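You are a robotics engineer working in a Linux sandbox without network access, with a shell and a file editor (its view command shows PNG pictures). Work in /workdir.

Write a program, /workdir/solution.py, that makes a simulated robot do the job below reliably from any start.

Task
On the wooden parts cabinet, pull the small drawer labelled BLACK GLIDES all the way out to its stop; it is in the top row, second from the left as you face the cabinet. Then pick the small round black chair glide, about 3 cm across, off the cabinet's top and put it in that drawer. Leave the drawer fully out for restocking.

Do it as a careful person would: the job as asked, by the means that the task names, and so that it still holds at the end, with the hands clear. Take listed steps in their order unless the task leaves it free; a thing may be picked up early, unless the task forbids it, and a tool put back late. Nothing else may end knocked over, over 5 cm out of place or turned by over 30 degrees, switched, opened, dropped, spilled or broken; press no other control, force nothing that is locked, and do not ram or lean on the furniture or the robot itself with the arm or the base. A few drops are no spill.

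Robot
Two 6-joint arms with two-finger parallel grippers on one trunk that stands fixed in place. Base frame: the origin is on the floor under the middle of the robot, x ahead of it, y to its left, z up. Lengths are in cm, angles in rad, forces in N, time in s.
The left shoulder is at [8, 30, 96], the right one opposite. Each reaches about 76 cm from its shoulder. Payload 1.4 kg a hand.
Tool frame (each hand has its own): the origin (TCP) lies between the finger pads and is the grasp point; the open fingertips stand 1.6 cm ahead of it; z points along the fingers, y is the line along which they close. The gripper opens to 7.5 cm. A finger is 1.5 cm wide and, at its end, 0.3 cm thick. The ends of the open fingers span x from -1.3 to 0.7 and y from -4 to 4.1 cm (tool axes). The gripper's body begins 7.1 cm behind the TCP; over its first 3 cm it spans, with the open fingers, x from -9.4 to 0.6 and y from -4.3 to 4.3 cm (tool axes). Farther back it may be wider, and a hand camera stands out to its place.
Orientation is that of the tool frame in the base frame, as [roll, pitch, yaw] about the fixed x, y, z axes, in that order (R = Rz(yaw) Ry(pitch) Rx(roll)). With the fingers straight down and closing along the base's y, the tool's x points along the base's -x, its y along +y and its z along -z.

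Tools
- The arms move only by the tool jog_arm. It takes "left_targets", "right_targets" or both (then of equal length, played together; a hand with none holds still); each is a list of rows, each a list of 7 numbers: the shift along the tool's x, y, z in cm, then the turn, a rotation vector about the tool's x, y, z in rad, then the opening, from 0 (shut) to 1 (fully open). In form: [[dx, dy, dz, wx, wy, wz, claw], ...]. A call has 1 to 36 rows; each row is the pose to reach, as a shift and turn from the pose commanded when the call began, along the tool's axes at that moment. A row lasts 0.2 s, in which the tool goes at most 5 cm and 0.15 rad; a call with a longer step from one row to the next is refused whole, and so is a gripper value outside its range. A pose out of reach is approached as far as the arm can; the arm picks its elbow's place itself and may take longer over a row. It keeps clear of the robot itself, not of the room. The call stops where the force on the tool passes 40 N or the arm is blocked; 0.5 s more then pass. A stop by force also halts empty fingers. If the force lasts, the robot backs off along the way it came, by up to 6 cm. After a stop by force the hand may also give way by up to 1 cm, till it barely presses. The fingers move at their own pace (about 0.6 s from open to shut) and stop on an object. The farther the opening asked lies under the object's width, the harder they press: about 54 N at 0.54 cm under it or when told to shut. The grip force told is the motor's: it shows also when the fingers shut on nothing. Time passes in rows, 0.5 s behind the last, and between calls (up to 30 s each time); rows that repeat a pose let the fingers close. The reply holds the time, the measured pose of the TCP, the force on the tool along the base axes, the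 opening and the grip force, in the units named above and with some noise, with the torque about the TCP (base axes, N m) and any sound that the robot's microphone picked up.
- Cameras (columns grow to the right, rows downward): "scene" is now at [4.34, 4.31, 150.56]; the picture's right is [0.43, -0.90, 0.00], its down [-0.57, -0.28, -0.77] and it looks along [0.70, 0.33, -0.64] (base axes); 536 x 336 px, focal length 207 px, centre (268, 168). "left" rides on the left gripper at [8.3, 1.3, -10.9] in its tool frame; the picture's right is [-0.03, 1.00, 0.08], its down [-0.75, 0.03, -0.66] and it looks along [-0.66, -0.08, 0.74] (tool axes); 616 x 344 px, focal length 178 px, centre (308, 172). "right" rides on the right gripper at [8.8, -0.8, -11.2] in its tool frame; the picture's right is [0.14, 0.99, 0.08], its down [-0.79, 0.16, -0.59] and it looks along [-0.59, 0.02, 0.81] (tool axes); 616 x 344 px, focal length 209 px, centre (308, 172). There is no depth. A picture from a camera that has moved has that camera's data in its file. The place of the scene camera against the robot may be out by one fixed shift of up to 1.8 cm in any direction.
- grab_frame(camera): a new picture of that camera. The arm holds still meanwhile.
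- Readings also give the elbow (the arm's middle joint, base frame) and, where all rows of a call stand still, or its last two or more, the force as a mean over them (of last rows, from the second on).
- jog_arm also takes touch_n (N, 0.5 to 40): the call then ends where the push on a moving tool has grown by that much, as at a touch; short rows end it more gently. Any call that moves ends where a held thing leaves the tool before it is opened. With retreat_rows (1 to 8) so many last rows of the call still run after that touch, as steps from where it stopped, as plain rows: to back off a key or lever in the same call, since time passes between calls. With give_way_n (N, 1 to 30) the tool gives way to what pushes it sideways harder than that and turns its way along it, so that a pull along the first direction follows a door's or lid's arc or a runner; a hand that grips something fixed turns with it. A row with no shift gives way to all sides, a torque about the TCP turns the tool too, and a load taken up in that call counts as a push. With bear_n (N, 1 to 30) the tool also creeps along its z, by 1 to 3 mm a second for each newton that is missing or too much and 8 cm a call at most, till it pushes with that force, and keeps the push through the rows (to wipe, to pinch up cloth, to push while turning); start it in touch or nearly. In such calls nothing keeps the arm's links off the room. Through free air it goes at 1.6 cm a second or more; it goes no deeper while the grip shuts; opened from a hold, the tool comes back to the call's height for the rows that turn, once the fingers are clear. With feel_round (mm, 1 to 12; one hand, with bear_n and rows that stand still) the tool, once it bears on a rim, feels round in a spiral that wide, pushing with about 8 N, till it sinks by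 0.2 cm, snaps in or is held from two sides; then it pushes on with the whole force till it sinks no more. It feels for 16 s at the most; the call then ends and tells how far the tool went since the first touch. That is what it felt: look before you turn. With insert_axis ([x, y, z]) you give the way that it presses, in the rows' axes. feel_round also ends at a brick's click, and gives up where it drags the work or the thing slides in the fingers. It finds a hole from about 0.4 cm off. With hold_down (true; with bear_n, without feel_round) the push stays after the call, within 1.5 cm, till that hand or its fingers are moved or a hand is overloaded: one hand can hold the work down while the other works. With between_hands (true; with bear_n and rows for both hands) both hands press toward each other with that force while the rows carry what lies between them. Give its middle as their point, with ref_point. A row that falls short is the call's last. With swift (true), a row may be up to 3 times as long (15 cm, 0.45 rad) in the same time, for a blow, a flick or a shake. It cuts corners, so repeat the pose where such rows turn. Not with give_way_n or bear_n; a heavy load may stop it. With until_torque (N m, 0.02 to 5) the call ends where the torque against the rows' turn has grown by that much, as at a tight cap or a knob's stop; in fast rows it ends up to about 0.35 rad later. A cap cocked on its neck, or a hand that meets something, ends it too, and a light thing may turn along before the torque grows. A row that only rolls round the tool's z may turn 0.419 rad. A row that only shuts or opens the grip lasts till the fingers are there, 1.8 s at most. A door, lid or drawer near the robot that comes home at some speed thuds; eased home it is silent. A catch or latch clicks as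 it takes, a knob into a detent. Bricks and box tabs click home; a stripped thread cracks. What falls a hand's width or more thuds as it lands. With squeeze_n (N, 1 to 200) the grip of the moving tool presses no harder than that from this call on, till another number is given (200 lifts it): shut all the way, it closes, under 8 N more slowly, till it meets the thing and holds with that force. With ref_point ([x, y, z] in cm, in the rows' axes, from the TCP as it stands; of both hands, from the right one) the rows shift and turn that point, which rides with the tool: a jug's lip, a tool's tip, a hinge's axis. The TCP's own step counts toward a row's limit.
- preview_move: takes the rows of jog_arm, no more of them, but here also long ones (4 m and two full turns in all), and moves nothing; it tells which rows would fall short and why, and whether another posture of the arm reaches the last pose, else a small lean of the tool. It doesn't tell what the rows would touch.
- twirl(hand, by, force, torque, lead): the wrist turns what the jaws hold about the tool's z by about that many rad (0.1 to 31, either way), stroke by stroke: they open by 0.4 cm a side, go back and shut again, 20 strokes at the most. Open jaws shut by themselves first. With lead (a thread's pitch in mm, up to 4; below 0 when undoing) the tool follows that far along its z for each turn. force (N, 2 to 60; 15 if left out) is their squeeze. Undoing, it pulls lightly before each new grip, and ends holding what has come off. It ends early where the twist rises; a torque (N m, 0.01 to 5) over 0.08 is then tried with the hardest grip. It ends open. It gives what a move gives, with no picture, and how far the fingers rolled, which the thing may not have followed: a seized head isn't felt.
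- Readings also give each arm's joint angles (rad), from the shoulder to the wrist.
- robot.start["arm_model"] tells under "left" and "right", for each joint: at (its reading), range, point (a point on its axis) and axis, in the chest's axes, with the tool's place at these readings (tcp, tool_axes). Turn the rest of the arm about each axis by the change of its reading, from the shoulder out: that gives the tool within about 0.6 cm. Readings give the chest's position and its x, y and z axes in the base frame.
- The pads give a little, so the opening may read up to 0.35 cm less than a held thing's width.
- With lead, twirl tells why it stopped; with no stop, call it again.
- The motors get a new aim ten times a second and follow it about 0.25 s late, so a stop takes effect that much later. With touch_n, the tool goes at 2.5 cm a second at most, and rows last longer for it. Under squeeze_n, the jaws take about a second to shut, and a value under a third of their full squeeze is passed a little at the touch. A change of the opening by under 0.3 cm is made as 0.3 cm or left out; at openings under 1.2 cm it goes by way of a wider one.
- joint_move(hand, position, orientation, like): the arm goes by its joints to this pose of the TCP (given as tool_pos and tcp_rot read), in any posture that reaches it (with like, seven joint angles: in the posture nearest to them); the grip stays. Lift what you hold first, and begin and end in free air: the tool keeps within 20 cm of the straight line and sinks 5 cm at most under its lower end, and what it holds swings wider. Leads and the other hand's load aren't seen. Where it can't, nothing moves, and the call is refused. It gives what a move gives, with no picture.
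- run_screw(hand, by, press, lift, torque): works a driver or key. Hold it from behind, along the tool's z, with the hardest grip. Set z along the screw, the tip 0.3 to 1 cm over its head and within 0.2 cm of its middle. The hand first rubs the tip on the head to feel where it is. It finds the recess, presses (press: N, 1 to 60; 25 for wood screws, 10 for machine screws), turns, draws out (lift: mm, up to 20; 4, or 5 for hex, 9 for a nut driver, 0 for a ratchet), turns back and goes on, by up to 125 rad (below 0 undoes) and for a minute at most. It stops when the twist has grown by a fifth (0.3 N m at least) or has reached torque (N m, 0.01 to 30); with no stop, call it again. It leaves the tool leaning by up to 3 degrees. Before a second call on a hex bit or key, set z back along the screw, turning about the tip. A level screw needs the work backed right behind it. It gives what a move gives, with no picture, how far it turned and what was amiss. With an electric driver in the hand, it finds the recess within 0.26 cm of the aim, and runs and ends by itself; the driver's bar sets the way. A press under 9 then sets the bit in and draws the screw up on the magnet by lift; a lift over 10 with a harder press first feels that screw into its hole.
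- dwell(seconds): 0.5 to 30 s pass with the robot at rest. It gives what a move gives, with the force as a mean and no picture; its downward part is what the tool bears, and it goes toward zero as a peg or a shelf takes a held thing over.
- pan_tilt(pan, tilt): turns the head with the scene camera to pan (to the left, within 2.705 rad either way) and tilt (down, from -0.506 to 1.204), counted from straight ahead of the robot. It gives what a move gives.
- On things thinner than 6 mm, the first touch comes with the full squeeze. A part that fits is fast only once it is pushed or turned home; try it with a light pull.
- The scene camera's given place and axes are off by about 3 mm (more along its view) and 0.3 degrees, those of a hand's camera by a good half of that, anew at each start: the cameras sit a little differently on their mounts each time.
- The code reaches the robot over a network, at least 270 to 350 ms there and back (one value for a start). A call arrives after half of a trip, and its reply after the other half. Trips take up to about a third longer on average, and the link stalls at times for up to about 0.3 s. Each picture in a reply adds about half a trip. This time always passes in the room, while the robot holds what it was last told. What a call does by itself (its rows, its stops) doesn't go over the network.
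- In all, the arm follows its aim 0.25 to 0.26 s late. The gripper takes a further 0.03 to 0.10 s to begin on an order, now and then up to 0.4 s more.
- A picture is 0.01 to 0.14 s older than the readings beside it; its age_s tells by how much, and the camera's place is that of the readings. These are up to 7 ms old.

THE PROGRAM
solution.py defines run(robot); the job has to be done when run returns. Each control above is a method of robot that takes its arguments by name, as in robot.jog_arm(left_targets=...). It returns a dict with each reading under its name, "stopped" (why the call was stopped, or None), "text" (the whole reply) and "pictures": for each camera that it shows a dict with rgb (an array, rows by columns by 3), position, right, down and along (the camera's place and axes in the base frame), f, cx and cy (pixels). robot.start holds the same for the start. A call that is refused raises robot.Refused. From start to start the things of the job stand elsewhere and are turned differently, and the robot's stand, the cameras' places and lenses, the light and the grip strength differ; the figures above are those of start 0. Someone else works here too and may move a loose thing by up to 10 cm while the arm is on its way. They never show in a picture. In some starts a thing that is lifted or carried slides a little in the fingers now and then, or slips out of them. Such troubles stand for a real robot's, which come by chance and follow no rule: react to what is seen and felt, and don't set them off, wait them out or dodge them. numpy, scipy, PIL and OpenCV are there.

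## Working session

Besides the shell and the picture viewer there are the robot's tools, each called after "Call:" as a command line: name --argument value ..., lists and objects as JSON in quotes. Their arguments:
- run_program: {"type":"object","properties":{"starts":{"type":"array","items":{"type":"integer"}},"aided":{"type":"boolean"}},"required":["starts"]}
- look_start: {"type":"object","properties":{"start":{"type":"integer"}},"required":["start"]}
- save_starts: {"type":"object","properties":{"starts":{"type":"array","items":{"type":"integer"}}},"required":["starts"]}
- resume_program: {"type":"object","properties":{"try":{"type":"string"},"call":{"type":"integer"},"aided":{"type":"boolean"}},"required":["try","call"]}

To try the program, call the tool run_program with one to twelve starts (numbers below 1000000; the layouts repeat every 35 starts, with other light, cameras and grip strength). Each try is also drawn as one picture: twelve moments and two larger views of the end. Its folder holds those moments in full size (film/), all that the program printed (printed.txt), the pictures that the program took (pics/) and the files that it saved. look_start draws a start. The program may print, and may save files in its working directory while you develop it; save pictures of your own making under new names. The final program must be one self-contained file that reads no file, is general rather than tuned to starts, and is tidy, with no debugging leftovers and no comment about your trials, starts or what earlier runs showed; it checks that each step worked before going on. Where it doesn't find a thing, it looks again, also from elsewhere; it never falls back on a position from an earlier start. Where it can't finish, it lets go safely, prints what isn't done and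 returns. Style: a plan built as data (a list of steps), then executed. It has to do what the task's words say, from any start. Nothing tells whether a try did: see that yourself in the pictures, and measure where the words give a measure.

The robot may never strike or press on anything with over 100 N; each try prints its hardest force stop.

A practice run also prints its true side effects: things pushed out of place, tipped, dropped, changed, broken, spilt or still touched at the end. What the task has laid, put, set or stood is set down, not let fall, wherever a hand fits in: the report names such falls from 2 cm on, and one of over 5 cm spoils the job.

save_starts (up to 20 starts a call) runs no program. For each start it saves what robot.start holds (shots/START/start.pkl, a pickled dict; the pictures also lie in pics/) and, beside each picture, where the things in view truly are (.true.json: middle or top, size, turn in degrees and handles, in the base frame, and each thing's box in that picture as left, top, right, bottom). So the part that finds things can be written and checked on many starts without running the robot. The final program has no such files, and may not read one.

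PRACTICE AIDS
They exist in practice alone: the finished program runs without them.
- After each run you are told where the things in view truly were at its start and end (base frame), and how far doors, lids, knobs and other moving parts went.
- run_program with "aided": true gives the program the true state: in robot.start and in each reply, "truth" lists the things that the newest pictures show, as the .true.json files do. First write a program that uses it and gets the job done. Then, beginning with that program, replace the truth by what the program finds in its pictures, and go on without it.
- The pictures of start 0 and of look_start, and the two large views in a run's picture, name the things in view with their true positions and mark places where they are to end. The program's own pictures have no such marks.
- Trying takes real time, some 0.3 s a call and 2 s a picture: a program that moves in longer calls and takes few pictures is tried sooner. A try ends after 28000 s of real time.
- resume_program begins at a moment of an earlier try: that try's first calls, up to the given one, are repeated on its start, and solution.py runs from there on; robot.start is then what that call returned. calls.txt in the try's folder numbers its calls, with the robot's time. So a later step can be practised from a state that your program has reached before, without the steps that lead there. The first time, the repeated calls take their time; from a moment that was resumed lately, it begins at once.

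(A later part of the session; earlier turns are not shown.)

```bash
cd /workdir/dev && cat p4_see.py
```

```text
# ---------------------------------------------------------------- seeing

BINS = 16
BALL = unit(np.array(grid([-1, 0, 1], [-1, 0, 1], [-1, 0, 1])).T)


def camera_pose(picture):
    axes = Rotation.from_matrix(np.array([picture[k] for k in ("right", "down", "along")]).T)
    return pose(axes.as_matrix(), picture["position"])


def sample(image, pixels):
    """Values of an image between its pixels."""
    return ndimage.map_coordinates(image, [pixels[..., 1], pixels[..., 0]], order=1, mode="nearest")


class View:
    """One picture. Its tint (red over blue) tells wood from labels, wall, floor and dark things."""

    def __init__(self, picture, parts):
        self.rgb = np.asarray(picture["rgb"], np.float32)
        self.pose = camera_pose(picture)
        self.f, self.centre = picture["f"], np.array([picture["cx"], picture["cy"]]) - 0.5
        self.size = np.array(self.rgb.shape[1::-1])
        self.tint = cv2.GaussianBlur(np.log((self.rgb[..., 0] + 12) / (self.rgb[..., 2] + 12)), (0, 0), 0.9)
        self.light = cv2.GaussianBlur(np.log(self.rgb.mean(2) + 25), (0, 0), 0.9)
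        self.channels = self.red, self.green, blue = cv2.split(cv2.GaussianBlur(self.rgb, (0, 0), 0.6))
        self.warmth = self.tint + (self.red - blue) / 150
        self.hidden = self.cover(parts)
        self.edge_distance = np.array([self.distances(self.tint, True), self.distances(self.light, False)])

    def cover(self, parts):
        """The pixels behind the robot's parts, each given as spheres in the base frame."""
        mask = np.zeros(self.rgb.shape[:2], np.uint8)
        for part in parts:
            skin = apply(inv(self.pose), (part[:, None, :3] + part[:, None, 3:] * BALL).reshape(-1, 3))
            skin = skin[skin[:, 2] > 0.5]
            if len(skin) > 2:
                cv2.fillConvexPoly(mask, cv2.convexHull(np.int32(self.project(np.eye(4), skin).round())), 1)
        return mask > 0

    def distances(self, image, signed):
        """For each direction, every pixel's distance from the nearest edge that rises that way."""
        gx, gy = (cv2.Sobel(image, cv2.CV_32F, 1 - k, k) / 8 for k in (0, 1))
        least = 1000 * max(0.012, 3 * np.median(np.hypot(gx, gy)))
        edge = (cv2.Canny(np.int16(1000 * gx), np.int16(1000 * gy), least, 1.6 * least, L2gradient=True) > 0)
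        edge &= ~self.hidden
        heading, maps = np.arctan2(gy, gx), []
        for k in range(BINS):
            agree = np.cos(heading - 2 * np.pi * k / BINS)
            chosen = edge & ((agree if signed else np.abs(agree)) > 0.91)
            maps.append(np.minimum(cv2.distanceTransform(np.uint8(~chosen), cv2.DIST_L2, 3), 99))
        return maps

    def project(self, eye, points):
        """Pixels of points, for a camera at the pose (or poses) eye in the points' frame."""
        local = apply(inv(eye), points)
        return self.f * local[..., :2] / np.maximum(local[..., 2:], 1e-3) + self.centre

    def edge_normals(self, eye, points, along, toward):
        """Pixels of points on edges, and the edges' normals in the picture on the side of toward."""
        pixels = self.project(eye, points)
        normals = (self.project(eye, points + 0.1 * along) - pixels)[..., ::-1] * [10, -10]
        side = ((self.project(eye, points + 0.1 * toward) - pixels) * normals).sum(-1, keepdims=True)
        return pixels, normals * np.sign(side)

    def rays(self, eye, pixels):
        flat = (np.asarray(pixels, float) - self.centre) / self.f
        return unit(np.concatenate([flat, np.ones_like(flat[..., :1])], -1)) @ eye[:3, :3].T

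    def index(self, pixels):
        """Row and column of pixels, and whether the picture shows the room there."""
        clipped = np.clip(pixels, 2, self.size - 3)
        column, row = np.moveaxis(np.int32(clipped + 0.5), -1, 0)
        return row, column, (clipped == pixels).all(-1) & ~self.hidden[row, column]

    def nearness(self, pixels, normals, crease, width, unseen=0.0):
        """1 on an edge with that normal, falling off over the given width."""
        row, column, shown = self.index(pixels)
        bins = np.int32(np.rint(np.arctan2(normals[..., 1], normals[..., 0]) * BINS / (2 * np.pi))) % BINS
        away = self.edge_distance[np.int32(crease), bins, row, column]
        return np.where(shown, 1 / (1 + (away / width) ** 2), unseen)


class Outline:
    """The model's edges that a camera should see, with normals that point to the wooden side."""

    def __init__(self, view, eye, boxes, border=0):
        points, along, edge, drawer = boxes.edges()
        pixels = view.project(eye, points)
        keep = np.flatnonzero(((pixels > -border) & (pixels < view.size + border)).all(1))
        keep = keep[np.unique(np.c_[edge[keep], pixels[keep] // 5], axis=0, return_index=True)[1]]
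        points, along, drawer, pixels = points[keep], along[keep], drawer[keep], pixels[keep]
        normals = unit(view.project(eye, points + 0.01 * along) - pixels)[:, ::-1] * [1, -1]
        depth, stuff, face = map(np.array, zip(*[
            boxes.cast(eye[:3, 3], view.rays(eye, pixels + side * normals)) for side in (1.2, -1.2, 0)]))
        wooden = stuff[:2] == WOOD
        keep = (depth[2] > np.linalg.norm(points - eye[:3, 3], axis=1) - 0.15) & (face[0] != face[1])
        normals[wooden[1]] *= -1
        self.points, self.normals, self.drawer = points[keep], normals[keep], drawer[keep]
        self.crease = (wooden[0] == wooden[1])[keep]

    def match(self, view, pixels, reach):
        """The picture's edges next to these pixels, and a weight for each. A step toward the wood's tint counts most."""
        steps = np.arange(-reach - 1, reach + 1.1, 0.5)
        across = pixels[:, None] + steps[:, None] * self.normals[:, None]
        normals = self.normals[:, None]

        def profile(image, ahead=0.0):
            return np.mean([sample(image, across + ahead * normals + k * normals[..., ::-1] * [1, -1])
                            for k in (-1.5, 0, 1.5)], 0)

        colours = np.array([profile(channel) for channel in view.channels])
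        rise = np.linalg.norm(ndimage.gaussian_filter1d(colours, 1.0, axis=2, order=1, mode="nearest"), axis=0)
        rise /= colours.mean((0, 2))[:, None] + 20
        warmer = np.clip((profile(view.warmth, 2.5) - profile(view.warmth, -2.5)) / 0.2, -1, 1)
        fitting = np.where(self.crease[:, None], 0.5 - 0.2 * np.abs(warmer), 0.4 + 0.6 * warmer)
        peaks = (rise[:, 1:-1] >= np.maximum(rise[:, :-2], rise[:, 2:])) * (np.sqrt(rise) * fitting)[:, 1:-1]
        each, best = np.arange(len(rise)), 1 + (peaks * (1 - 0.3 * (steps[1:-1] / reach) ** 2)).argmax(1)
        before, peak, after = (rise[each, best + k] for k in (-1, 0, 1))
        nudge = 0.25 * (after - before) / np.maximum(2 * peak - before - after, 1e-6)
        found = pixels + (steps[best] + np.clip(nudge, -1, 1))[:, None] * self.normals
        weight = np.clip(peak / 0.015 - 0.7, 0, 1) * fitting[each, best] * (peaks.max(1) > 0)
        return found, weight * view.index(found)[2]


def anneal(score, spread, widths, count=1200):
    """The offsets, about as wide as spread, that make score(offsets, width) greatest."""
    kept = np.zeros((1, len(spread)))
    for k, width in enumerate(widths):
        tries = kept[RNG.integers(len(kept), size=count)]
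        tries = np.vstack([kept, tries + RNG.normal(size=tries.shape) * spread * 0.55 ** k])
        merit = score(tries, width) - 0.002 * ((tries / spread) ** 2).sum(1)
        kept = tries[np.argsort(-merit)[:25]]
    return kept[0]


def label_merit(view, eye, k, outs, screens):
    """How well the picture shows a drawer's label at each of these openings."""
    across, up = np.linspace(*LABEL_X, 12)[1:-1], np.linspace(*LABEL_Z, 5)[1:-1]
    rim = np.array([(x, FRONT_Y[0], z, 0, 0, s) for z, s in zip(LABEL_Z, (-1, 1)) for x in across]
                   + [(x, FRONT_Y[0], z, s, 0, 0) for x, s in zip(LABEL_X, (-1, 1)) for z in up])
    column, row = DRAWERS[k]
    points, outward = rim[:, :3] + PITCH * [column, 0, row] - outs[:, None, None] * Y, rim[:, 3:]
    pixels, normals = view.edge_normals(eye, points, np.cross(outward, Y), outward)
    in_sight = screens.in_sight(eye[:3, 3], points) & (unit(points - eye[:3, 3])[..., 1] > 0.2)
    return np.where(in_sight, view.nearness(pixels, normals, 0, 1.5, 0.3), 0.3).mean(1)


def measure_drawers(view, eye, cabinet):
    """Slides each drawer to where the picture shows its label; the wanted one only while it counts as unseen."""
    for k, out in enumerate(cabinet.out):
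        screens = Boxes().add(TOP_X, TOP_Y, TOP_Z)
        if k != WANTED:
            add_tray(screens, cabinet.out[WANTED])
        elif cabinet.seen[k]:
            continue
        outs = np.arange(0, max(AJAR + 0.7, (out + 1.5) * (k == WANTED)), 0.05)
        merit = label_merit(view, eye, k, outs, screens) + 0.06 * (outs == 0) - 0.15 * (outs < out - 4)
        if merit.max() > 0.58:
            cabinet.out[k], cabinet.seen[k] = outs[merit > merit.max() - 0.01].mean(), True


def fit_eye(view, eye, cabinet, pivot, spread, widths):
    """Fits the camera's pose in the cabinet frame, from a guess that may be out by spread about pivot.

    The open drawers are fitted with it. Gives the pose, and the share of the model's edges that the picture bears out.
    """
    def moved(v):
        return shift(pivot) @ twist(v[..., :6]) @ shift(-pivot) @ eye

    outline = Outline(view, eye, cabinet.looks(), 20)
    if len(outline.points) < 40:
        return eye, 0.0
    few = slice(None, None, len(outline.points) // 350 + 1)
    slide = np.outer((outline.drawer[few] == WANTED) & (cabinet.out[WANTED] > 0) & ~cabinet.seen[WANTED], -Y)
    offsets = anneal(lambda tries, width: view.nearness(
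        view.project(moved(tries), outline.points[few] + tries[:, 6, None, None] * slide),
        outline.normals[few], outline.crease[few], width, 0.4).mean(1), np.r_[spread, 0.5], widths)
    cabinet.out[WANTED] += offsets[6] * slide.any()
    for reach in (5, 3, 2):
        measure_drawers(view, moved(offsets), cabinet)
        outline = Outline(view, moved(offsets), cabinet.looks())
        found, weight = outline.match(view, view.project(moved(offsets), outline.points), reach)
        loose = np.intersect1d(np.flatnonzero(cabinet.out > 0), outline.drawer)
        belongs = outline.drawer[:, None] == loose
        offsets, scale = np.r_[offsets[:6], np.zeros(len(loose))], np.r_[spread, np.full(len(loose), 0.2)]

        def misses(v):
            points = outline.points - np.outer(belongs @ v[6:], Y)
            return ((view.project(moved(v), points) - found) * outline.normals).sum(1)

        for _ in range(3):
            trust = 0.5 * np.sqrt(weight) / (1 + (misses(offsets) / (reach - 1)) ** 2)
            offsets = optimize.least_squares(lambda v: np.r_[trust * misses(v), v / scale], offsets,
                                             x_scale=scale, max_nfev=3).x
    cabinet.out[loose] += offsets[6:]
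    row, column, shown = view.index(found)
    agree = (weight > 0.2) & (np.abs(misses(offsets)) < 1.2)
    shown &= ~outline.crease & (agree | (view.red[row, column] > 0.5 * np.median(view.red)))
    return moved(offsets), (agree & shown).sum() / max(shown.sum(), 50)


def cabinet_guesses(view, count=6):
    """Cabinet frames, within the arms' reach, whose silhouette fits the picture best."""
    hull = Boxes().add(TOP_X, TOP_Y, TOP_Z, outlined=True).add(BODY_X, BODY_Y, (-HEIGHT, 0), outlined=True)
    points, along, edge, _ = hull.edges(6.0)
    keep = np.where(edge < 12, points[:, 2] > -0.1, points[:, 2] < -12)
    keep &= (edge < 12) | (np.arange(len(edge)) % 2 == 0)
    points, along, box = points[keep], along[keep], edge[keep] // 12
    faces = np.sign(points - np.array(hull.poses)[box, :3, 3]) * (1 - along)
    x, y = grid(np.arange(25, 100, 2.5), np.arange(-60, 80, 2.5))
    guesses = []
    for yaw in np.radians(np.arange(-180, 180, 3)):
        frames = pose(turn(Z, yaw), np.c_[x, y, np.full(len(x), HEIGHT)])
        eyes = inv(frames) @ view.pose
        in_room = eyes[:, 1, 3] < TOP_Y[1] - 10
        frames, eyes = frames[in_room], eyes[in_room]
        rim = (((eyes[:, None, :3, 3] - points) * faces > 0).sum(-1) == 1)
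        pixels, normals = view.edge_normals(eyes, points, along, -faces)
        length = np.minimum(np.linalg.norm(normals, axis=-1) * (1 + box), 2.5)
        merit = ((view.nearness(pixels, normals, 0, 4.0, 0.3) - 0.35) * rim * length).sum(1)
        guesses += [(merit[k], frames[k]) for k in np.argsort(-merit)[:6]]
    chosen = []
    for _, frame in sorted(guesses, key=lambda guess: -guess[0]):
        if all(np.abs(apply(frame, points) - apply(other, points)).max() > 7 for other in chosen):
            chosen.append(frame)
            if len(chosen) == count:
                break
    return chosen


def fit_cabinet(view, guess):
    """Brings a guess of the cabinet's frame in line with a picture of the head camera: quality and frame."""
    spread = [2.0, 2.0, 0.8, 0.004, 0.004, 0.04]
    eye, quality = fit_eye(view, inv(guess) @ view.pose, Cabinet(guess), 10 * X, spread, (4, 3, 2, 1.5))
    frame = view.pose @ inv(eye)
    return quality, pose(turn(Z, np.arctan2(frame[1, 0], frame[0, 0])), frame[:3, 3])


GLIDE_RADIUS, GLIDE_HEIGHT = 1.36, 1.6
SPOKES = turn(Z, np.arange(20) * np.pi / 10)[:, :, 0]

Sighting = namedtuple("Sighting", "merit place")
NO_SIGHTING = Sighting(0.0, None)
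LIKELY, SURE = 0.5, 0.7


def glide_outline(view, eye, places, size):
    """Pixels round the outlines of glides that stand at these places, and their outward normals."""
    toward = eye[:3, 3] - places[:, None]
    flanks = unit(np.cross(toward, Z)) * np.repeat([1, -1], 4)[:, None]
    spokes = np.broadcast_to(SPOKES, (len(places), *SPOKES.shape))
    rim = 0.9 * GLIDE_RADIUS * spokes + GLIDE_HEIGHT * Z * ((toward * spokes).sum(-1, keepdims=True) < GLIDE_RADIUS)
    sides = GLIDE_RADIUS * flanks + GLIDE_HEIGHT * np.outer(np.tile(np.linspace(0.4, 0.8, 4), 2), Z)
    points = places[:, None] + np.reshape(size, (-1, 1, 1)) * np.hstack([rim, sides])
    along = np.hstack([np.cross(spokes, Z), Z + 0 * flanks])
    pixels, normals = view.edge_normals(eye, points, along, points - places[:, None] - GLIDE_HEIGHT / 2 * Z)
    return pixels, unit(normals)


def glide_merit(view, eye, places, size, reach):
    """How much each place looks like a black disc on a lighter ground, from 0 to 1."""
    pixels, normals = glide_outline(view, eye, places, size)
    middle = pixels.mean(1, keepdims=True)
    outside, inside = (sample(view.red, pixels + side * reach * normals) for side in (1, -1))
    core = sample(view.red, (pixels + middle) / 2)
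    step = np.clip(2 * (outside - np.maximum(inside, core)) / (outside + 10), 0, None)
    return np.where(view.index(pixels)[2], np.tanh(step), 0.15).mean(1)


def search_glide(view, eye, plane, xs, ys):
    """The likeliest place for the middle of the glide's foot on a patch of a plane, with its merit."""
    x, y = grid(np.arange(*xs, 0.3), np.arange(*ys, 0.3))
    places = apply(plane, np.c_[x, y, 0 * x])
    row, column, shown = view.index(view.project(eye, places + GLIDE_HEIGHT / 2 * Z))
    places = places[shown & black_things(view, eye)[row, column]]
    if not len(places):
        return NO_SIGHTING
    scale = view.f / np.linalg.norm(places.mean(0) - eye[:3, 3])
    merits = glide_merit(view, eye, places, 1, 1 + 0.3 * scale)
    place, axes = places[merits.argmax()], plane[:3, :2].T
    change = anneal(lambda tries, reach: glide_merit(view, eye, place + tries[:, :2] @ axes, 1 + tries[:, 2], reach),
                    np.array([0.3, 0.3, 0.1]), (2.5, 2, 1.5, 1.2, 1.2), 300)
    return Sighting(merits.max(), place + change[:2] @ axes)


def spot_glide(view, eye, xs, ys, z):
    """The glide on a level patch."""
    return search_glide(view, eye, shift(z * Z), xs, ys)


def track_glide(view, eye, place):
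    """The glide near a known place, which is corrected only across the line of sight."""
    ray = unit(place - eye[:3, 3])
    across = unit(np.cross(eye[:3, 1], ray))
    return search_glide(view, eye, pose(np.array([across, np.cross(ray, across), ray]).T, place), *[(-1.5, 1.6)] * 2)


def wood_colour(view, eye, image):
    """The value that an image has on the lit wood of the top."""
    x, y = grid(np.arange(TOP_X[0], 20), np.arange(*TOP_Y))
    row, column, shown = view.index(view.project(eye, np.c_[x, y, 0 * x]))
    if shown.sum() < 10:
        raise Failed("the picture doesn't show the cabinet's top")
    row, column = row[shown], column[shown]
    warmth = view.warmth[row, column]
    return np.median(image[row, column][warmth >= np.percentile(warmth, 75)])


def black_things(view, eye):
    return (view.red < 0.6 * wood_colour(view, eye, view.red)) & (view.tint < 0.6 * wood_colour(view, eye, view.tint))


def batteries(view, eye):
    """The pixels that may show a battery: black, with an orange grip and small print."""
    orange = np.log(view.red + 12) - np.log(view.green + 12)
    mask = black_things(view, eye) | (orange > wood_colour(view, eye, orange) + 0.2)
    mask = cv2.morphologyEx(np.uint8(mask), cv2.MORPH_CLOSE, np.ones((9, 9), np.uint8))
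    return ndimage.binary_dilation(mask)
```

```bash
cd /workdir/dev && cat p5_path.py p6_robot.py
```

```text
# ---------------------------------------------------------------- paths

LEVERS = np.array([45, 45, 35, 22, 22, 12])


def joint_line(a, b, step=0.04):
    return np.linspace(a, b, int(np.abs(b - a).max() / step) + 2)


def way_out(arm, distance, start, margin):
    """Small steps of the joints that lead out of a narrow place."""
    steps = np.array(grid(*np.outer(0.7 / LEVERS, [0, -1, 1]))).T
    path = [start]
    for _ in range(20):
        q = np.clip(path[-1] + steps, np.minimum(start, arm.model.low + 0.1), np.maximum(start, arm.model.high - 0.1))
        places, radii = arm.spheres(q, arm.width)
        lack = np.linalg.norm(np.maximum(margin + radii - distance(places), 0), 8, axis=1)
        best = np.argmin(lack + 0.1 * np.linalg.norm(places - places[0], axis=-1).max(1))
        if best == 0:
            break
        path.append(q[best])
    return path


def find_path(arm, distance, start, goal, margin):
    """Joint angles that lead from start to goal in free air, or None."""
    ends, model, opening = np.array([start, goal]), arm.model, arm.width
    end_places, radii = arm.spheres(ends, opening)
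    end_gaps = distance(end_places) - radii

    def advance(a, b):
        """The farthest point that a straight way from a toward b gets to; it stops well short of an obstacle."""
        line = joint_line(a, b)
        places, _ = arm.spheres(line, opening)
        away = np.linalg.norm(places[:, None] - end_places, axis=-1)
        needed = np.minimum(margin, (end_gaps - 0.15 + 0.15 * away).min(1))
        clear = (distance(places) - radii >= needed).all(1)
        return b if clear.all() else line[int(0.7 * clear.argmin())]

    def free(a, b):
        return advance(a, b) is b

    def shorten(path):
        for _ in range(2):
            points = np.vstack([np.linspace(a, b, 5)[:-1] for a, b in zip(path, path[1:])] + [path[-1]])
            path, i = [points[0]], 0
            while i < len(points) - 1:
                i = next((j for j in range(len(points) - 1, i + 1, -1) if free(points[i], points[j])), i + 1)
                path.append(points[i])
            path.reverse()
        return path

    if free(start, goal):
        return [start, goal]
    low = np.maximum(model.low + 0.12, ends.min(0) - 0.8)
    high = np.minimum(model.high - 0.12, ends.max(0) + 0.8)
    trees = [[way[:k + 1] for k in range(len(way))] for way in (way_out(arm, distance, q, margin) for q in ends)]

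    def grow(tree, toward, limit):
        branch = min(tree, key=lambda branch: np.abs(branch[-1] - toward) @ LEVERS)
        share = limit / max(np.abs(toward - branch[-1]).max(), limit)
        tip = advance(branch[-1], toward if share == 1 else branch[-1] + share * (toward - branch[-1]))
        if tip is not toward and np.array_equal(tip, branch[-1]):
            return None
        tree.append(branch + [tip])
        return tree[-1]

    for k in range(1500):
        mine = grow(trees[k % 2], RNG.uniform(low, high), 0.6)
        other = mine and grow(trees[1 - k % 2], mine[-1], 10)
        if other and other[-1] is mine[-1]:
            path = mine + other[-2::-1]
            return shorten(path[::-1] if k % 2 else path)
    return None


# ---------------------------------------------------------------- moving

FOLDED = np.array([0.0, -0.9, 2.3, 1.3, np.pi / 2, 0.0])
GUARD_N = 22
MOST_DOUBT = 3.2


def apart(a, b):
    """How far poses lie apart, a radian counting as 15 cm."""
    cosine = ((a[..., :3, :3] * b[..., :3, :3]).sum((-1, -2)) - 1) / 2
    return np.linalg.norm(a[..., :3, 3] - b[..., :3, 3], axis=-1) + 15 * np.arccos(np.clip(cosine, -1, 1))


def blend(a, b, n):
    """n poses on the straight way from a to b, without a."""
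    share, spin = np.arange(1, n + 1)[:, None] / n, rotvec(b @ inv(a))[..., None, :]
    R = Rotation.from_rotvec((share * spin).reshape(-1, 3)).as_matrix().reshape(a.shape[:-2] + (n, 3, 3))
    return pose(R @ a[..., None, :3, :3], a[..., None, :3, 3] + share * (b - a)[..., None, :3, 3])


def between(a, b, step):
    return blend(a, b, int(apart(a, b) / step) + 1)


class Arm:
    """One arm. Poses are those of the true tool in the cabinet frame, unless they are called readings.

    The readings are out by centimetres and degrees. Each look with the hand's camera measures that error anew.
    """

    def __init__(self, job, side):
        self.job, self.side = job, side
        start = job.readings
        chest = pose(np.array(start["chest axes"]).T, start["chest position"])
        camera = inv(self.reading) @ camera_pose(start["pictures"][side])
        self.model = ArmModel(start["arm_model"][side], chest, camera)
        self.lens = View(start["pictures"][side], self.parts(side))
        self.aim, self.opening = self.reading, self.width
        self.error, self.seen_at = np.eye(4), None

    def read(self, name):
        return np.array(self.job.readings[f"{self.side}_{name}"], float)

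    @property
    def reading(self):
        return pose(Rotation.from_euler("xyz", self.read("tcp_rot")).as_matrix(), self.read("tool_pos"))

    @property
    def joints(self):
        return self.read("joint angles")[JOINTS]

    @property
    def width(self):
        return float(self.read("width"))

    @property
    def folded(self):
        return np.abs(self.joints - FOLDED).max() < 0.15

    @property
    def pose(self):
        return self.pose_at(self.reading)

    def pose_at(self, reading):
        T = inv(self.job.cabinet.frame) @ reading
        return pose(self.error[:3, :3] @ T[..., :3, :3], T[..., :3, 3] + self.error[:3, 3])

    def reading_for(self, T):
        R, p = self.error[:3, :3].T @ T[..., :3, :3], T[..., :3, 3] - self.error[:3, 3]
        return self.job.cabinet.frame @ pose(R, p)

    def posture(self, poses):
        return self.model.inverse(self.reading_for(poses))

    def doubt(self, T):
        """How far the hand may be from where it is thought to be, at this pose."""
        return MOST_DOUBT if self.seen_at is None else min(MOST_DOUBT, 0.4 + 0.06 * apart(T, self.seen_at))

    def parts(self, camera):
        """The spheres of this arm that may hide the room from a camera."""
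        if camera == self.side:
            return [np.c_[apply(self.reading, part[:, :3]), part[:, 3] + 0.45]
                    for part in self.model.hand_parts(self.width)[:4]]
        places, radii = self.model.spheres(self.joints, self.width)
        return list(np.c_[places, radii + 1.5][:, None])

    def picture(self):
        """A view of the hand's camera, and the camera's pose."""
        return self.job.view(self.side), self.pose @ self.model.camera

    def glance(self, gauge=False):
        """Takes a picture and learns from it where the hand truly is. Gives view and eye, or None.

        With gauge, it also measures anew how far the wanted drawer is out.
        """
        (view, eye), tool, cabinet = self.picture(), self.pose, self.job.cabinet
        cabinet.seen[WANTED] &= not gauge
        trial = copy.deepcopy(cabinet)
        doubt = self.doubt(tool)
        spread = np.repeat([0.2 + 0.35 * doubt, 0.01 + 0.016 * doubt], 3)
        widths = (10, 7, 5, 3, 2, 2)[0 if doubt > 1.2 else 2:]
        eye, quality = fit_eye(view, eye, trial, tool[:3, 3], spread, widths)
        if quality < 0.5:
            return None
        if cabinet.seen[WANTED] or not trial.seen[WANTED]:
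            trial.out[WANTED] = cabinet.out[WANTED]
        cabinet.out, cabinet.seen = trial.out, trial.seen
        self.seen_at, read = eye @ inv(self.model.camera), inv(cabinet.frame) @ self.reading
        self.error = pose(self.seen_at[:3, :3] @ read[:3, :3].T, self.seen_at[:3, 3] - read[:3, 3])
        return view, eye

    def look(self, gauge=False):
        sight = self.glance(gauge) or self.glance(gauge)
        if sight is None:
            raise Failed(f"the {self.side} camera doesn't show the cabinet where it should be")
        return sight

    def room(self, out=None, others_folded=True):
        """A function that tells how far points are from all that this arm must not touch.

        Given how far the wanted drawer is out, it leaves that drawer's knob free to be gripped.
        """
        cabinet = self.job.cabinet
        boxes = cabinet.solids(cabinet.out[WANTED] if out is None else out)
        if out is None:
            boxes.add(*KNOB_BOX, cabinet.drawer_frame(WANTED) @ shift(KNOB))
        for other in self.job.arms:
            if other is not self:
                places, radii = other.model.spheres(FOLDED if others_folded else other.joints, other.width)
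                span = np.c_[(places - radii[:, None]).min(0), (places + radii[:, None]).max(0)]
                boxes.add(*span, inv(cabinet.frame))
        return lambda points: np.minimum(boxes.distance(points), cabinet.clutter.distance(points))

    def spheres(self, q, opening):
        """The spheres of hand and arm in the cabinet frame, at these readings of the joints."""
        frame = self.job.cabinet.frame
        places, radii = self.model.spheres(q, opening, lambda reading: frame @ self.pose_at(reading))
        return apply(inv(frame), places), radii

    def ease(self, poses, opening, room):
        """How well the arm can take these poses: 1 or more with room to spare, below 0 not at all."""
        q, spare = self.posture(poses)
        able = spare > 0
        ease = np.where(able, np.minimum(spare / 0.25, 1.5), spare - 2)
        if able.any():
            places, radii = self.spheres(q[able], opening)
            wanted = LEEWAY + 0.07 * np.minimum(np.linalg.norm(places - poses[able][:, None, :3, 3], axis=-1), 25)
            ease[able] = np.minimum(ease[able], ((room(places) - radii) / wanted).min(-1))
        return ease

    def follow(self, readings, pressing=False, **options):
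        """Plays poses, given as readings. Tells whether they were played to the end.

        The rows count from the motors' aim, which is not told: it is kept track of, and drawn toward the readings.
        """
        for first in range(0, len(readings), 36):
            part = readings[first:first + 36]
            change = inv(self.aim) @ part
            rows = np.c_[change[:, :3, 3], rotvec(change), np.full(len(part), min(self.opening / FULL_OPEN, 1))]
            reply = self.job.call("jog_arm", **{f"{self.side}_targets": rows.tolist()}, **options)
            self.aim = part[-1] if pressing else blend(part[-1], self.reading, 5)[0]
            if reply["stopped"] or not pressing and apart(self.aim, self.reading) > 1.6:
                self.aim = self.reading
            if reply["stopped"]:
                return False
        return True

    def move(self, target, step=1.5, **options):
        return self.follow(between(self.aim, self.reading_for(target), step), **options)

    def creep(self, target, **options):
        """Moves slowly, and stops at a touch."""
        return self.move(target, 0.5, touch_n=GUARD_N, **options)

    def push(self, way, step):
        """Moves the aim on, whether or not the hand has followed it so far."""
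        goal = shift(self.job.cabinet.frame[:3, :3] @ way) @ self.aim
        self.follow(between(self.aim, goal, step), pressing=True)

    def miss(self, target):
        return np.linalg.norm(self.pose[:3, 3] - target[:3, 3])

    def arrive(self, target, within=0.6):
        """Creeps to a pose, and makes up for what the soft joints leave."""
        if not self.creep(target):
            self.creep(target)
        for _ in range(5):
            if self.miss(target) < 0.35 * within or self.miss(self.pose_at(self.aim)) + self.miss(target) > 2.5:
                break
            self.push((target - self.pose)[:3, 3], 0.4)
        if self.miss(target) > within:
            raise Failed(f"the {self.side} hand was held up {self.miss(target):.1f} cm from its aim")

    def grip(self, opening):
        self.opening = opening
        self.follow(np.array([self.aim] * 3), pressing=True)

    def walk(self, poses):
        """Follows closely spaced poses, the slower the nearer things are, and looks where a gap gets narrow."""
        places, radii = self.spheres(self.posture(poses)[0], self.width)
        gaps = (self.room(others_folded=False)(places) - radii).min(1)

        def play(part):
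            readings = self.reading_for(poses[part])
            done = self.follow(np.concatenate([between(self.aim, readings[0], 1.5), readings[1:]]))
            if not done or self.miss(poses[part[-1]]) > 3:
                raise Failed(f"the {self.side} arm was stopped on its way")

        part = [0]
        for k in range(1, len(poses)):
            narrowing = gaps[k] < min(gaps[part[-1]] - 0.05, gaps[part].max() - 0.5)
            look = narrowing and self.doubt(poses[k]) > max(gaps[k], 1.0)
            if look or k == len(poses) - 1 or apart(poses[part[-1]], poses[k + 1]) > np.clip(gaps[k], 1.0, 2.2):
                part.append(k)
            if look:
                play(part)
                self.glance()
                part = [k]
        play(part)

    def travel(self, goal):
        """Goes to a pose through free air."""
        room = self.room(others_folded=False)
        for margin in (4.0, 2.5, 1.2):
            path = find_path(self, room, self.joints, self.posture(goal)[0], margin)
            if path:
                q = np.vstack([joint_line(a, b, 0.004) for a, b in zip(path, path[1:])])
                return self.walk(self.pose_at(self.model.forward(q)))
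        raise Failed(f"there is no free way for the {self.side} arm")

    def fold(self):
        if not self.folded:
            self.travel(self.pose_at(self.model.forward(FOLDED)))

    def reach(self, goal, opening):
        """Goes to a pose while the other arm is folded away."""
        for other in self.job.arms:
            if other is not self:
                other.fold()
        if opening < self.width - 0.3:
            self.grip(opening)
        self.travel(goal)
        if opening > self.width + 0.3:
            self.grip(opening)
```

```bash
cd /workdir/dev && cat p7_choose.py p8_job.py
```

```text
# ---------------------------------------------------------------- choosing poses

FACING = np.array([-Z, -X, Y]).T
DOWN = np.diag([-1.0, 1.0, -1.0])
KNOB_OPENING, GLIDE_OPENING = 4.0, 4.6
LEAST_EASE = 0.25
ALL_ROUND = (-3.5, 3.5)
OVER_GLIDE, OVER_DRAWER = 6.0, 12.0

Choice = namedtuple("Choice", "arm pose ease merit")


def worth(ease):
    return np.log(np.maximum(ease, LEAST_EASE)) + np.minimum(ease / LEAST_EASE - 1, 0)


def search(arm, rate, ranges, count, rounds=6):
    """The best choice over ranges of numbers, for which rate gives poses, ease and cost."""
    low, high = np.array(ranges, float).T
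    tries = RNG.uniform(low, high, (count, len(low)))
    for width in np.geomspace(0.12, 0.012, rounds):
        poses, ease, cost = rate(*tries.T)
        best = np.argsort(cost - worth(ease))[:180 // rounds]
        varied = tries[RNG.choice(best, 2400 // rounds)]
        varied += RNG.normal(size=varied.shape) * (RNG.random(varied.shape) < 3.5 / len(low)) * (high - low) * width
        tries = np.vstack([tries[best], np.clip(varied, low, high)])
    return Choice(arm, poses[best[0]], ease[best[0]], (worth(ease) - cost)[best[0]])


def best_of(choices, failure):
    """The best of the choices that can be carried out; an arm that is at work already is preferred."""
    choices = [choice for choice in choices if choice.ease > LEAST_EASE]
    if not choices:
        raise Failed(failure)
    return max(choices, key=lambda choice: choice.merit - 0.35 * choice.arm.folded)


def least_ease(arm, tests, opening):
    """The least ease of each candidate over pairs of poses and room. Hopeless ones are dropped early."""
    ease = np.full(len(tests[0][0]), np.inf)
    for poses, room in tests:
        alive = ease > -0.5
        ease[alive] = np.minimum(ease[alive], arm.ease(poses[alive], opening, room))
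    return ease


def viewpoint(arm, patch, span, distance, earlier=()):
    """A pose from which the hand's camera shows a patch, given by its frame; not where it was earlier."""
    room, screens = arm.room(), Boxes().add(TOP_X, TOP_Y, TOP_Z)
    add_tray(screens, arm.job.cabinet.out[WANTED])
    x, y = grid(np.linspace(-span[0], span[0], 6), np.linspace(-span[1], span[1], 6))
    targets = apply(patch, np.c_[x, y, 0 * x])

    def rate(around, slant, roll, far, nod):
        aimed = patch @ pose(turn(Z, around) @ turn(Y, slant) @ turn(Z, roll - around) @ DOWN)
        eyes = aimed @ pose(turn(X, -nod), -distance * far[:, None] * Z)
        poses = eyes @ inv(arm.model.camera)
        ease = arm.ease(poses, FULL_OPEN, lambda points: room(points) - 2.5)
        shown = arm.lens.index(arm.lens.project(eyes, targets))[2]
        shown[ease > 0] &= screens.in_sight(eyes[ease > 0, None, :3, 3], targets)
        cost = 3 * (1 - shown.mean(1)) + 0.7 * slant ** 2 + (far - 1) ** 2
        cost += 0.1 * np.abs(arm.posture(poses)[0] - arm.joints).max(1)
        for eye in earlier:
            cost += 1.5 * np.exp(-(np.linalg.norm(eyes[:, :3, 3] - eye[:3, 3], axis=1) / (0.45 * distance)) ** 2)
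        return poses, np.minimum(ease, 1), cost

    return search(arm, rate, [ALL_ROUND, (0, 1.0), ALL_ROUND, (0.75, 1.3), (-0.1, 0.5)], 2500)


def knob_grip(arm, out, goal):
    """A grip on the knob, as if the drawer were shut, that serves to pull it from out to goal."""
    rooms = {y: arm.room(y) for y in (out, goal)}

    def rate(roll, pitch, lean, inset):
        R = turn(Y, roll) @ FACING @ turn(Y, pitch) @ turn(X, lean)
        grips = pose(R, KNOB) @ shift(np.outer(inset, X) - 0.7 * Z)
        tests = [(shift(-y * Y) @ grips @ shift(-back * Z), rooms[y])
                 for y, back in ((out, 0), (goal, 0), (goal, 3), (out, 4.5))]
        return grips, least_ease(arm, tests, KNOB_OPENING), pitch ** 2 + 3 * lean ** 2 + 0.5 * (inset - 0.6) ** 2

    return search(arm, rate, [ALL_ROUND, (-1.3, 1.3), (-0.35, 0.35), (0.3, 1.1)], 8000)


def from_above(heading, tilt, lean, places):
    """Poses that have the pads on the axis of a lying glide, and the fingertips just over its foot."""
    R = turn(Z, heading) @ DOWN @ turn(X, lean) @ turn(Y, -tilt)
    tips = np.array([[x, y, 1.6] for x in (-1.1, 0.7) for y in (-2.0, 2.0)])
    lift = 0.25 - (R @ tips.T)[:, 2].min(1)
    return pose(R, places - (R @ PAD) * [1, 1, 0] + lift[:, None] * Z)


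def backed(grips, distance):
    """Poses drawn back from a grip on the glide, between straight up and along the fingers."""
    return shift(distance * unit(Z - grips[..., :3, 2])) @ grips


def raised(holds, height):
    """Poses over a hold in the drawer, a little farther from the top's edge."""
    return shift(height * (Z - 0.1 * Y)) @ holds


def glide_grip(arm, glide):
    """A grip on the glide where it lies."""
    room = arm.room()

    def rate(heading, tilt, lean):
        grips = from_above(heading, tilt, lean, glide)
        ease = least_ease(arm, [(backed(grips, back), room) for back in (0, 3, OVER_GLIDE)], GLIDE_OPENING)
        return grips, ease, 0.7 * (tilt - 0.5) ** 2 + 5 * lean ** 2

    return search(arm, rate, [ALL_ROUND, (-0.4, 1.5), (-0.45, 0.45)], 6000)


def drawer_hold(arm, grip):
    """A pose that sets the glide, taken with that grip, on the drawer's floor."""
    front, room = FRONT_Y[1] - arm.job.cabinet.out[WANTED], arm.room()

    def rate(heading, tilt, lean, x, y):
        holds = from_above(heading, tilt, lean, np.c_[x, front + y, 0 * x + FLOOR_Z])
        tests = [(raised(holds, up), lambda points: room(points) + 0.3) for up in (0, 3, 7, OVER_DRAWER)]
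        tipped = np.linalg.norm(holds[:, 2, :3] - grip[2, :3], axis=1)
        turned = np.abs(arm.posture(holds)[0] - arm.posture(grip)[0]).max(1)
        return holds, least_ease(arm, tests, 3.6), 0.8 * tipped ** 2 + 0.04 * turned ** 2

    return search(arm, rate, [ALL_ROUND, (0, 0.9), (-0.25, 0.25), (-3.5, 3.5), (3, 8)], 6000)


def transfer(arm, glide):
    """A grip on the glide together with the hold that sets it into the drawer."""
    grip = glide_grip(arm, glide)
    hold = drawer_hold(arm, grip.pose)
    return Choice(arm, (grip.pose, hold.pose), min(grip.ease, hold.ease), grip.merit + hold.merit)


def carrying_way(arm, start, end):
    """Poses from start to end that keep the glide low, and over the top or the drawer."""
    room, ends = arm.room(), arm.posture(np.array([start, end]))[0]
    below = Boxes().add(TOP_X, TOP_Y, (-99, 99)).add(INNER_X, (FRONT_Y[1] - TRAVEL, 9), (-99, 99))

    def corner(near, x, y, z, share, tilt):
        R = arm.pose_at(arm.model.forward(ends[0] + np.outer(share, ends[1] - ends[0])))[:, :3, :3]
        return pose(R @ turn(Y, -tilt), near[:3, 3] + np.c_[x, y, z])

    def rate(*numbers):
        corners = np.stack(np.broadcast_arrays(start, corner(start, *numbers[:5]), corner(end, *numbers[5:]), end), 1)
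        poses = np.concatenate([blend(corners[:, k], corners[:, k + 1], 7) for k in range(3)], 1)
        ease = arm.ease(poses, 3.0, room)
        risk = np.clip(1 + below.distance(poses[..., :3, 3]) / 1.5, 0, 1) + 0.04 * poses[..., 2, 3] + 0.1
        risk += 2 * np.maximum(1 - arm.ease(poses, 3.0, lambda points: room(points) - 1.5), 0) ** 2
        lengths = np.repeat(apart(corners[:, 1:], corners[:, :-1]) / 7, 7, 1)
        return corners, np.minimum(ease.min(1), 1), 0.04 * (risk * lengths).sum(1)

    return search(arm, rate, [(-10, 10), (-10, 10), (-1, 16), (0, 1), (-0.4, 0.4)] * 2, 400, 24)


# ---------------------------------------------------------------- the job

class Job:
    """The robot, what it knows so far, and the steps of the job."""

    def __init__(self, robot):
        self.robot, self.readings = robot, dict(robot.start)
        self.arms = [Arm(self, side) for side in ("left", "right")]
        self.cabinet = self.glide = self.carrier = self.grip = self.hold = None

    def call(self, control, **arguments):
        try:
            reply = getattr(self.robot, control)(**arguments)
        except self.robot.Refused as refusal:
            raise Failed(f"{control} was refused: {refusal}") from refusal
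        self.readings.update(reply)
        return reply

    def view(self, camera):
        picture = self.call("grab_frame", camera=camera)["pictures"][camera]
        return View(picture, [part for arm in self.arms for part in arm.parts(camera)])

    def views_of(self, patch, span, distance, count, gauge=False):
        """Pictures of a patch by the hands' cameras, each from another place."""
        eyes = []
        for _ in range(count):
            choice = best_of([viewpoint(arm, patch, span, distance, eyes) for arm in self.arms],
                             "no hand can bring its camera there")
            eyes.append(choice.pose @ choice.arm.model.camera)
            choice.arm.reach(choice.pose, FULL_OPEN)
            sight = choice.arm.glance(gauge)
            if sight:
                yield sight

    @property
    def out(self):
        return self.cabinet.out[WANTED]

    @property
    def holding(self):
        return self.carrier is not None and self.carrier.opening == 0 and 1.0 < self.carrier.width < 3.4

    @property
    def stowed(self):
        return self.glide is not None and self.glide[2] < RIM_Z

    # -- looking round

    def find_cabinet(self):
        pan, tilt = self.readings["head pan, tilt"]
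        for more_pan, more_tilt in ((0, 0), (0.3, 0.1), (-0.3, 0.1), (0.9, 0), (-0.9, 0), (1.6, 0), (-1.6, 0)):
            if more_pan:
                self.call("pan_tilt", pan=float(np.clip(pan + more_pan, -2.7, 2.7)), tilt=min(tilt + more_tilt, 1.2))
            view = self.view("scene")
            quality, frame = max((fit_cabinet(view, guess) for guess in cabinet_guesses(view)), key=lambda fit: fit[0])
            if quality > 0.65:
                self.cabinet = Cabinet(frame)
                return
        raise Failed("the head camera doesn't show the cabinet")

    def clear_hands(self):
        for arm in self.arms:
            _, y, z = arm.pose[:3, 3]
            if y > TOP_Y[0] and 0 < z < BATTERY_HEIGHT + 4 and self.cabinet.clutter.distance(arm.pose[None, :3, 3]) < 0:
                arm.creep(shift((BATTERY_HEIGHT + 5 - z) * Z) @ arm.pose)
            arm.fold()

    def views_of_top(self):
        """Pictures of the top, which map the batteries anew: over the drawer and left of it, then farther right."""
        clutter = Clutter()
        for x, count in ((-9, 3), (16, 2)):
            for view, eye in self.views_of(shift(x, 10, 0), (15, 16), 34, count):
                clutter.carve(view, eye, batteries(view, eye))
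                self.cabinet.clutter = clutter
                yield view, eye, (TOP_X[0], x + 22)

    def map_top(self):
        if next(self.views_of_top(), None) is None:
            raise Failed("the hands' cameras don't show the top")

    def survey_top(self):
        best = NO_SIGHTING
        for earlier, (view, eye, xs) in enumerate(self.views_of_top()):
            best = max(best, spot_glide(view, eye, xs, TOP_Y, 0), key=lambda sighting: sighting.merit)
            if earlier and best.merit > SURE:
                break
        return best

    def survey_drawers(self):
        patch = pose(turn(X, np.pi / 2 - 0.04 * self.out), (0, FRONT_Y[0] - self.out, -10))
        for _ in self.views_of(patch, (14, 6), 25, 3, gauge=True):
            if self.cabinet.seen[WANTED]:
                return
        raise Failed("the drawer's label is not to be seen")

    def survey_tray(self):
        best, front = NO_SIGHTING, FRONT_Y[1] - self.out
        for view, eye in self.views_of(shift(0, (front + TOP_Y[0]) / 2, FLOOR_Z), (5.5, 4.5), 30, 3):
            sighting = spot_glide(view, eye, INNER_X, (front, TOP_Y[0] + 6), FLOOR_Z)
            best = max(best, sighting, key=lambda sighting: sighting.merit)
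            if best.merit > SURE:
                break
        return best

    # -- the drawer

    def pull_drawer(self):
        """Pulls to the stop with one grip, or with several where the top's overhang or the joints call for it."""
        for _ in range(3):
            goals = [TRAVEL] + [goal for goal in (6.5, 11.5) if goal > self.out + 2][:1]
            options = [(knob_grip(arm, self.out, goal), goal) for goal in goals for arm in self.arms]
            choices = [choice._replace(pose=(choice.pose, goal), merit=choice.merit + 0.6 * (goal == TRAVEL))
                       for choice, goal in options]
            arm, (grip, goal) = best_of(choices, "no hand can get at the knob")[:2]
            self.pull(arm, grip, goal)
            if goal == TRAVEL:
                return
        raise Failed("the drawer doesn't come out")

    def pull(self, arm, grip, goal):
        def at_knob(back):
            return shift(-self.out * Y) @ grip @ shift(-back * Z)

        arm.reach(at_knob(4.5), KNOB_OPENING)
        for back in (2.5, 0):
            arm.look(gauge=True)
            arm.arrive(at_knob(back))
        try:
            arm.grip(0)
            self.draw_out(arm, goal)
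        finally:
            arm.follow(blend(arm.aim, arm.reading, 3)[:2], pressing=True)
            arm.grip(KNOB_OPENING)
            arm.creep(arm.pose @ shift(-3 * Z))

    def draw_out(self, arm, goal):
        shut_y = arm.pose[1, 3] + self.out

        def draw(length, step):
            """Tells how far the drawer came."""
            if not 1.3 < arm.width < 2.8:
                raise Failed("the knob is not in the fingers")
            before = self.out
            arm.push(-length * Y, step)
            self.cabinet.out[WANTED] = shut_y - arm.pose[1, 3]
            return self.out - before

        draw(max(min(goal, TRAVEL - 1) - self.out, 0), 1.0)
        if goal < TRAVEL:
            return
        for _ in range(9):
            if draw(0.8, 0.4) < 0.35 and self.out > TRAVEL - 1.5 or self.out > TRAVEL + 2:
                self.cabinet.out[WANTED] = TRAVEL
                return
        raise Failed("the drawer doesn't come to its stop")

    def drawer_is_out(self):
        self.survey_drawers()
        if self.out < TRAVEL - 0.5:
            raise Failed(f"the drawer is {self.out:.1f} cm out, of {TRAVEL}")
        self.cabinet.out[WANTED] = TRAVEL

    # -- the glide

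    def find_glide(self):
        self.glide, best = None, self.survey_top()
        if best.merit <= SURE:
            best = max(best, self.survey_tray(), key=lambda sighting: sighting.merit)
        if best.merit > LIKELY:
            self.glide = best.place

    def glide_is_found(self):
        if self.glide is None:
            raise Failed("the glide is not to be seen")

    def pick_glide(self):
        choices = [transfer(arm, self.glide) for arm in self.arms]
        arm, (grip, self.hold) = best_of(choices, "no hand can bring the glide to the drawer")[:2]
        arm.reach(backed(grip, OVER_GLIDE), GLIDE_OPENING)
        for back in (3, 0, 0, 0):
            merit, glide = track_glide(*(arm.look() if back else arm.picture()), self.glide)
            if merit < 0.8 * LIKELY or abs(glide[2]) > 0.8:
                arm.creep(backed(grip, OVER_GLIDE))
                raise Failed("the glide no longer lies where it was seen")
            self.grip = shift(glide - self.glide) @ grip
            if arm.miss(self.grip) < 0.35:
                break
            arm.arrive(backed(self.grip, back), 0.7 + 0.2 * back)
        self.carrier = arm
        arm.grip(0)
        arm.move(backed(self.grip, 3), 0.6)

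    def glide_is_held(self):
        if not self.holding:
            raise Failed("the glide is not in the fingers")

    def carry(self, goal):
        arm = self.carrier
        corners = best_of([carrying_way(arm, arm.pose, goal)], "there is no free way for the glide").pose
        arm.walk(np.concatenate([between(a, b, 0.2) for a, b in zip(corners, corners[1:])]))

    def carry_glide(self):
        self.carry(raised(self.hold, OVER_DRAWER))

    def set_glide_down(self):
        arm = self.carrier
        for height in (OVER_DRAWER - 2, 2.5):
            arm.look()
            arm.arrive(raised(self.hold, height), 0.8)
            self.glide_is_held()
        self.let_down(self.hold)
        arm.creep(raised(self.hold, 4))
        arm.move(raised(self.hold, OVER_DRAWER), 1.0)

    def let_down(self, place):
        """Lowers the glide until it rests, about at that pose of the hand, and lets it go."""
        arm, stalls = self.carrier, 0
        for _ in range(14):
            before = arm.pose[2, 3]
            arm.push(-0.5 * Z, 0.3)
            self.glide_is_held()
            height = arm.pose[2, 3] - place[2, 3]
            stalls = stalls + 1 if before - arm.pose[2, 3] < 0.25 else 0
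            if stalls >= 2 and height < 1.5:
                arm.push(0.6 * Z, 0.3)
                arm.grip(arm.width + 1.0)
                self.glide = None
                return
            if height < -2 or stalls > 3:
                break
        arm.creep(raised(place, 4))
        raise Failed("the glide doesn't come to rest where it should")

    def glide_is_in(self):
        merit, place = self.survey_tray()
        if merit < LIKELY:
            raise Failed("the glide is not to be seen in the drawer")
        self.glide = place

    def withdraw(self):
        """Puts a glide that is still held back where it lay, and takes the hands away."""
        if self.holding:
            self.carry(backed(self.grip, 3))
            self.carrier.arrive(raised(self.grip, 1), 1.0)
            self.let_down(self.grip)
            self.carrier.creep(backed(self.grip, OVER_GLIDE))
        if self.cabinet:
            self.clear_hands()


# ---------------------------------------------------------------- the plan

Step = namedtuple("Step", "name do check back_to needless", defaults=(None, None, lambda job: False))
TRIES = 8

PLAN = [
    Step("find the cabinet", Job.find_cabinet),
    Step("fold the arms", Job.clear_hands),
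    Step("look over the top", Job.map_top),
    Step("look at the drawer", Job.survey_drawers),
    Step("pull the drawer out to its stop", Job.pull_drawer, Job.drawer_is_out, "look at the drawer"),
    Step("find the glide", Job.find_glide, Job.glide_is_found, None, lambda job: job.stowed or job.holding),
    Step("pick the glide up", Job.pick_glide, Job.glide_is_held, "find the glide",
         lambda job: job.stowed or job.holding),
    Step("carry the glide to the drawer", Job.carry_glide, Job.glide_is_held, "find the glide", lambda job: job.stowed),
    Step("set the glide down in it", Job.set_glide_down, Job.glide_is_in, "find the glide", lambda job: job.stowed),
    Step("leave the drawer fully out", Job.drawer_is_out, None, "look at the drawer"),
    Step("take the hands away", Job.clear_hands),
]


def run(robot):
    job, names = Job(robot), [step.name for step in PLAN]
    index, failures = 0, [0] * len(PLAN)
    while index < len(PLAN) and failures[index] < TRIES:
        step = PLAN[index]
        try:
            if not step.needless(job):
                step.do(job)
                if step.check:
                    step.check(job)
            index += 1
        except Failed as failure:
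            print(f"{step.name}: {failure}")
            failures[index] += 1
            if failures[index] < TRIES:
                index = names.index(step.back_to or step.name)
    if index == len(PLAN):
        print("Done: the glide lies in the drawer, and the drawer is fully out.")
        return
    print("Not done: " + "; ".join(names[index:]) + ".")
    try:
        job.withdraw()
    except Failed as failure:
        print(f"The arms stay where they are: {failure}")
```

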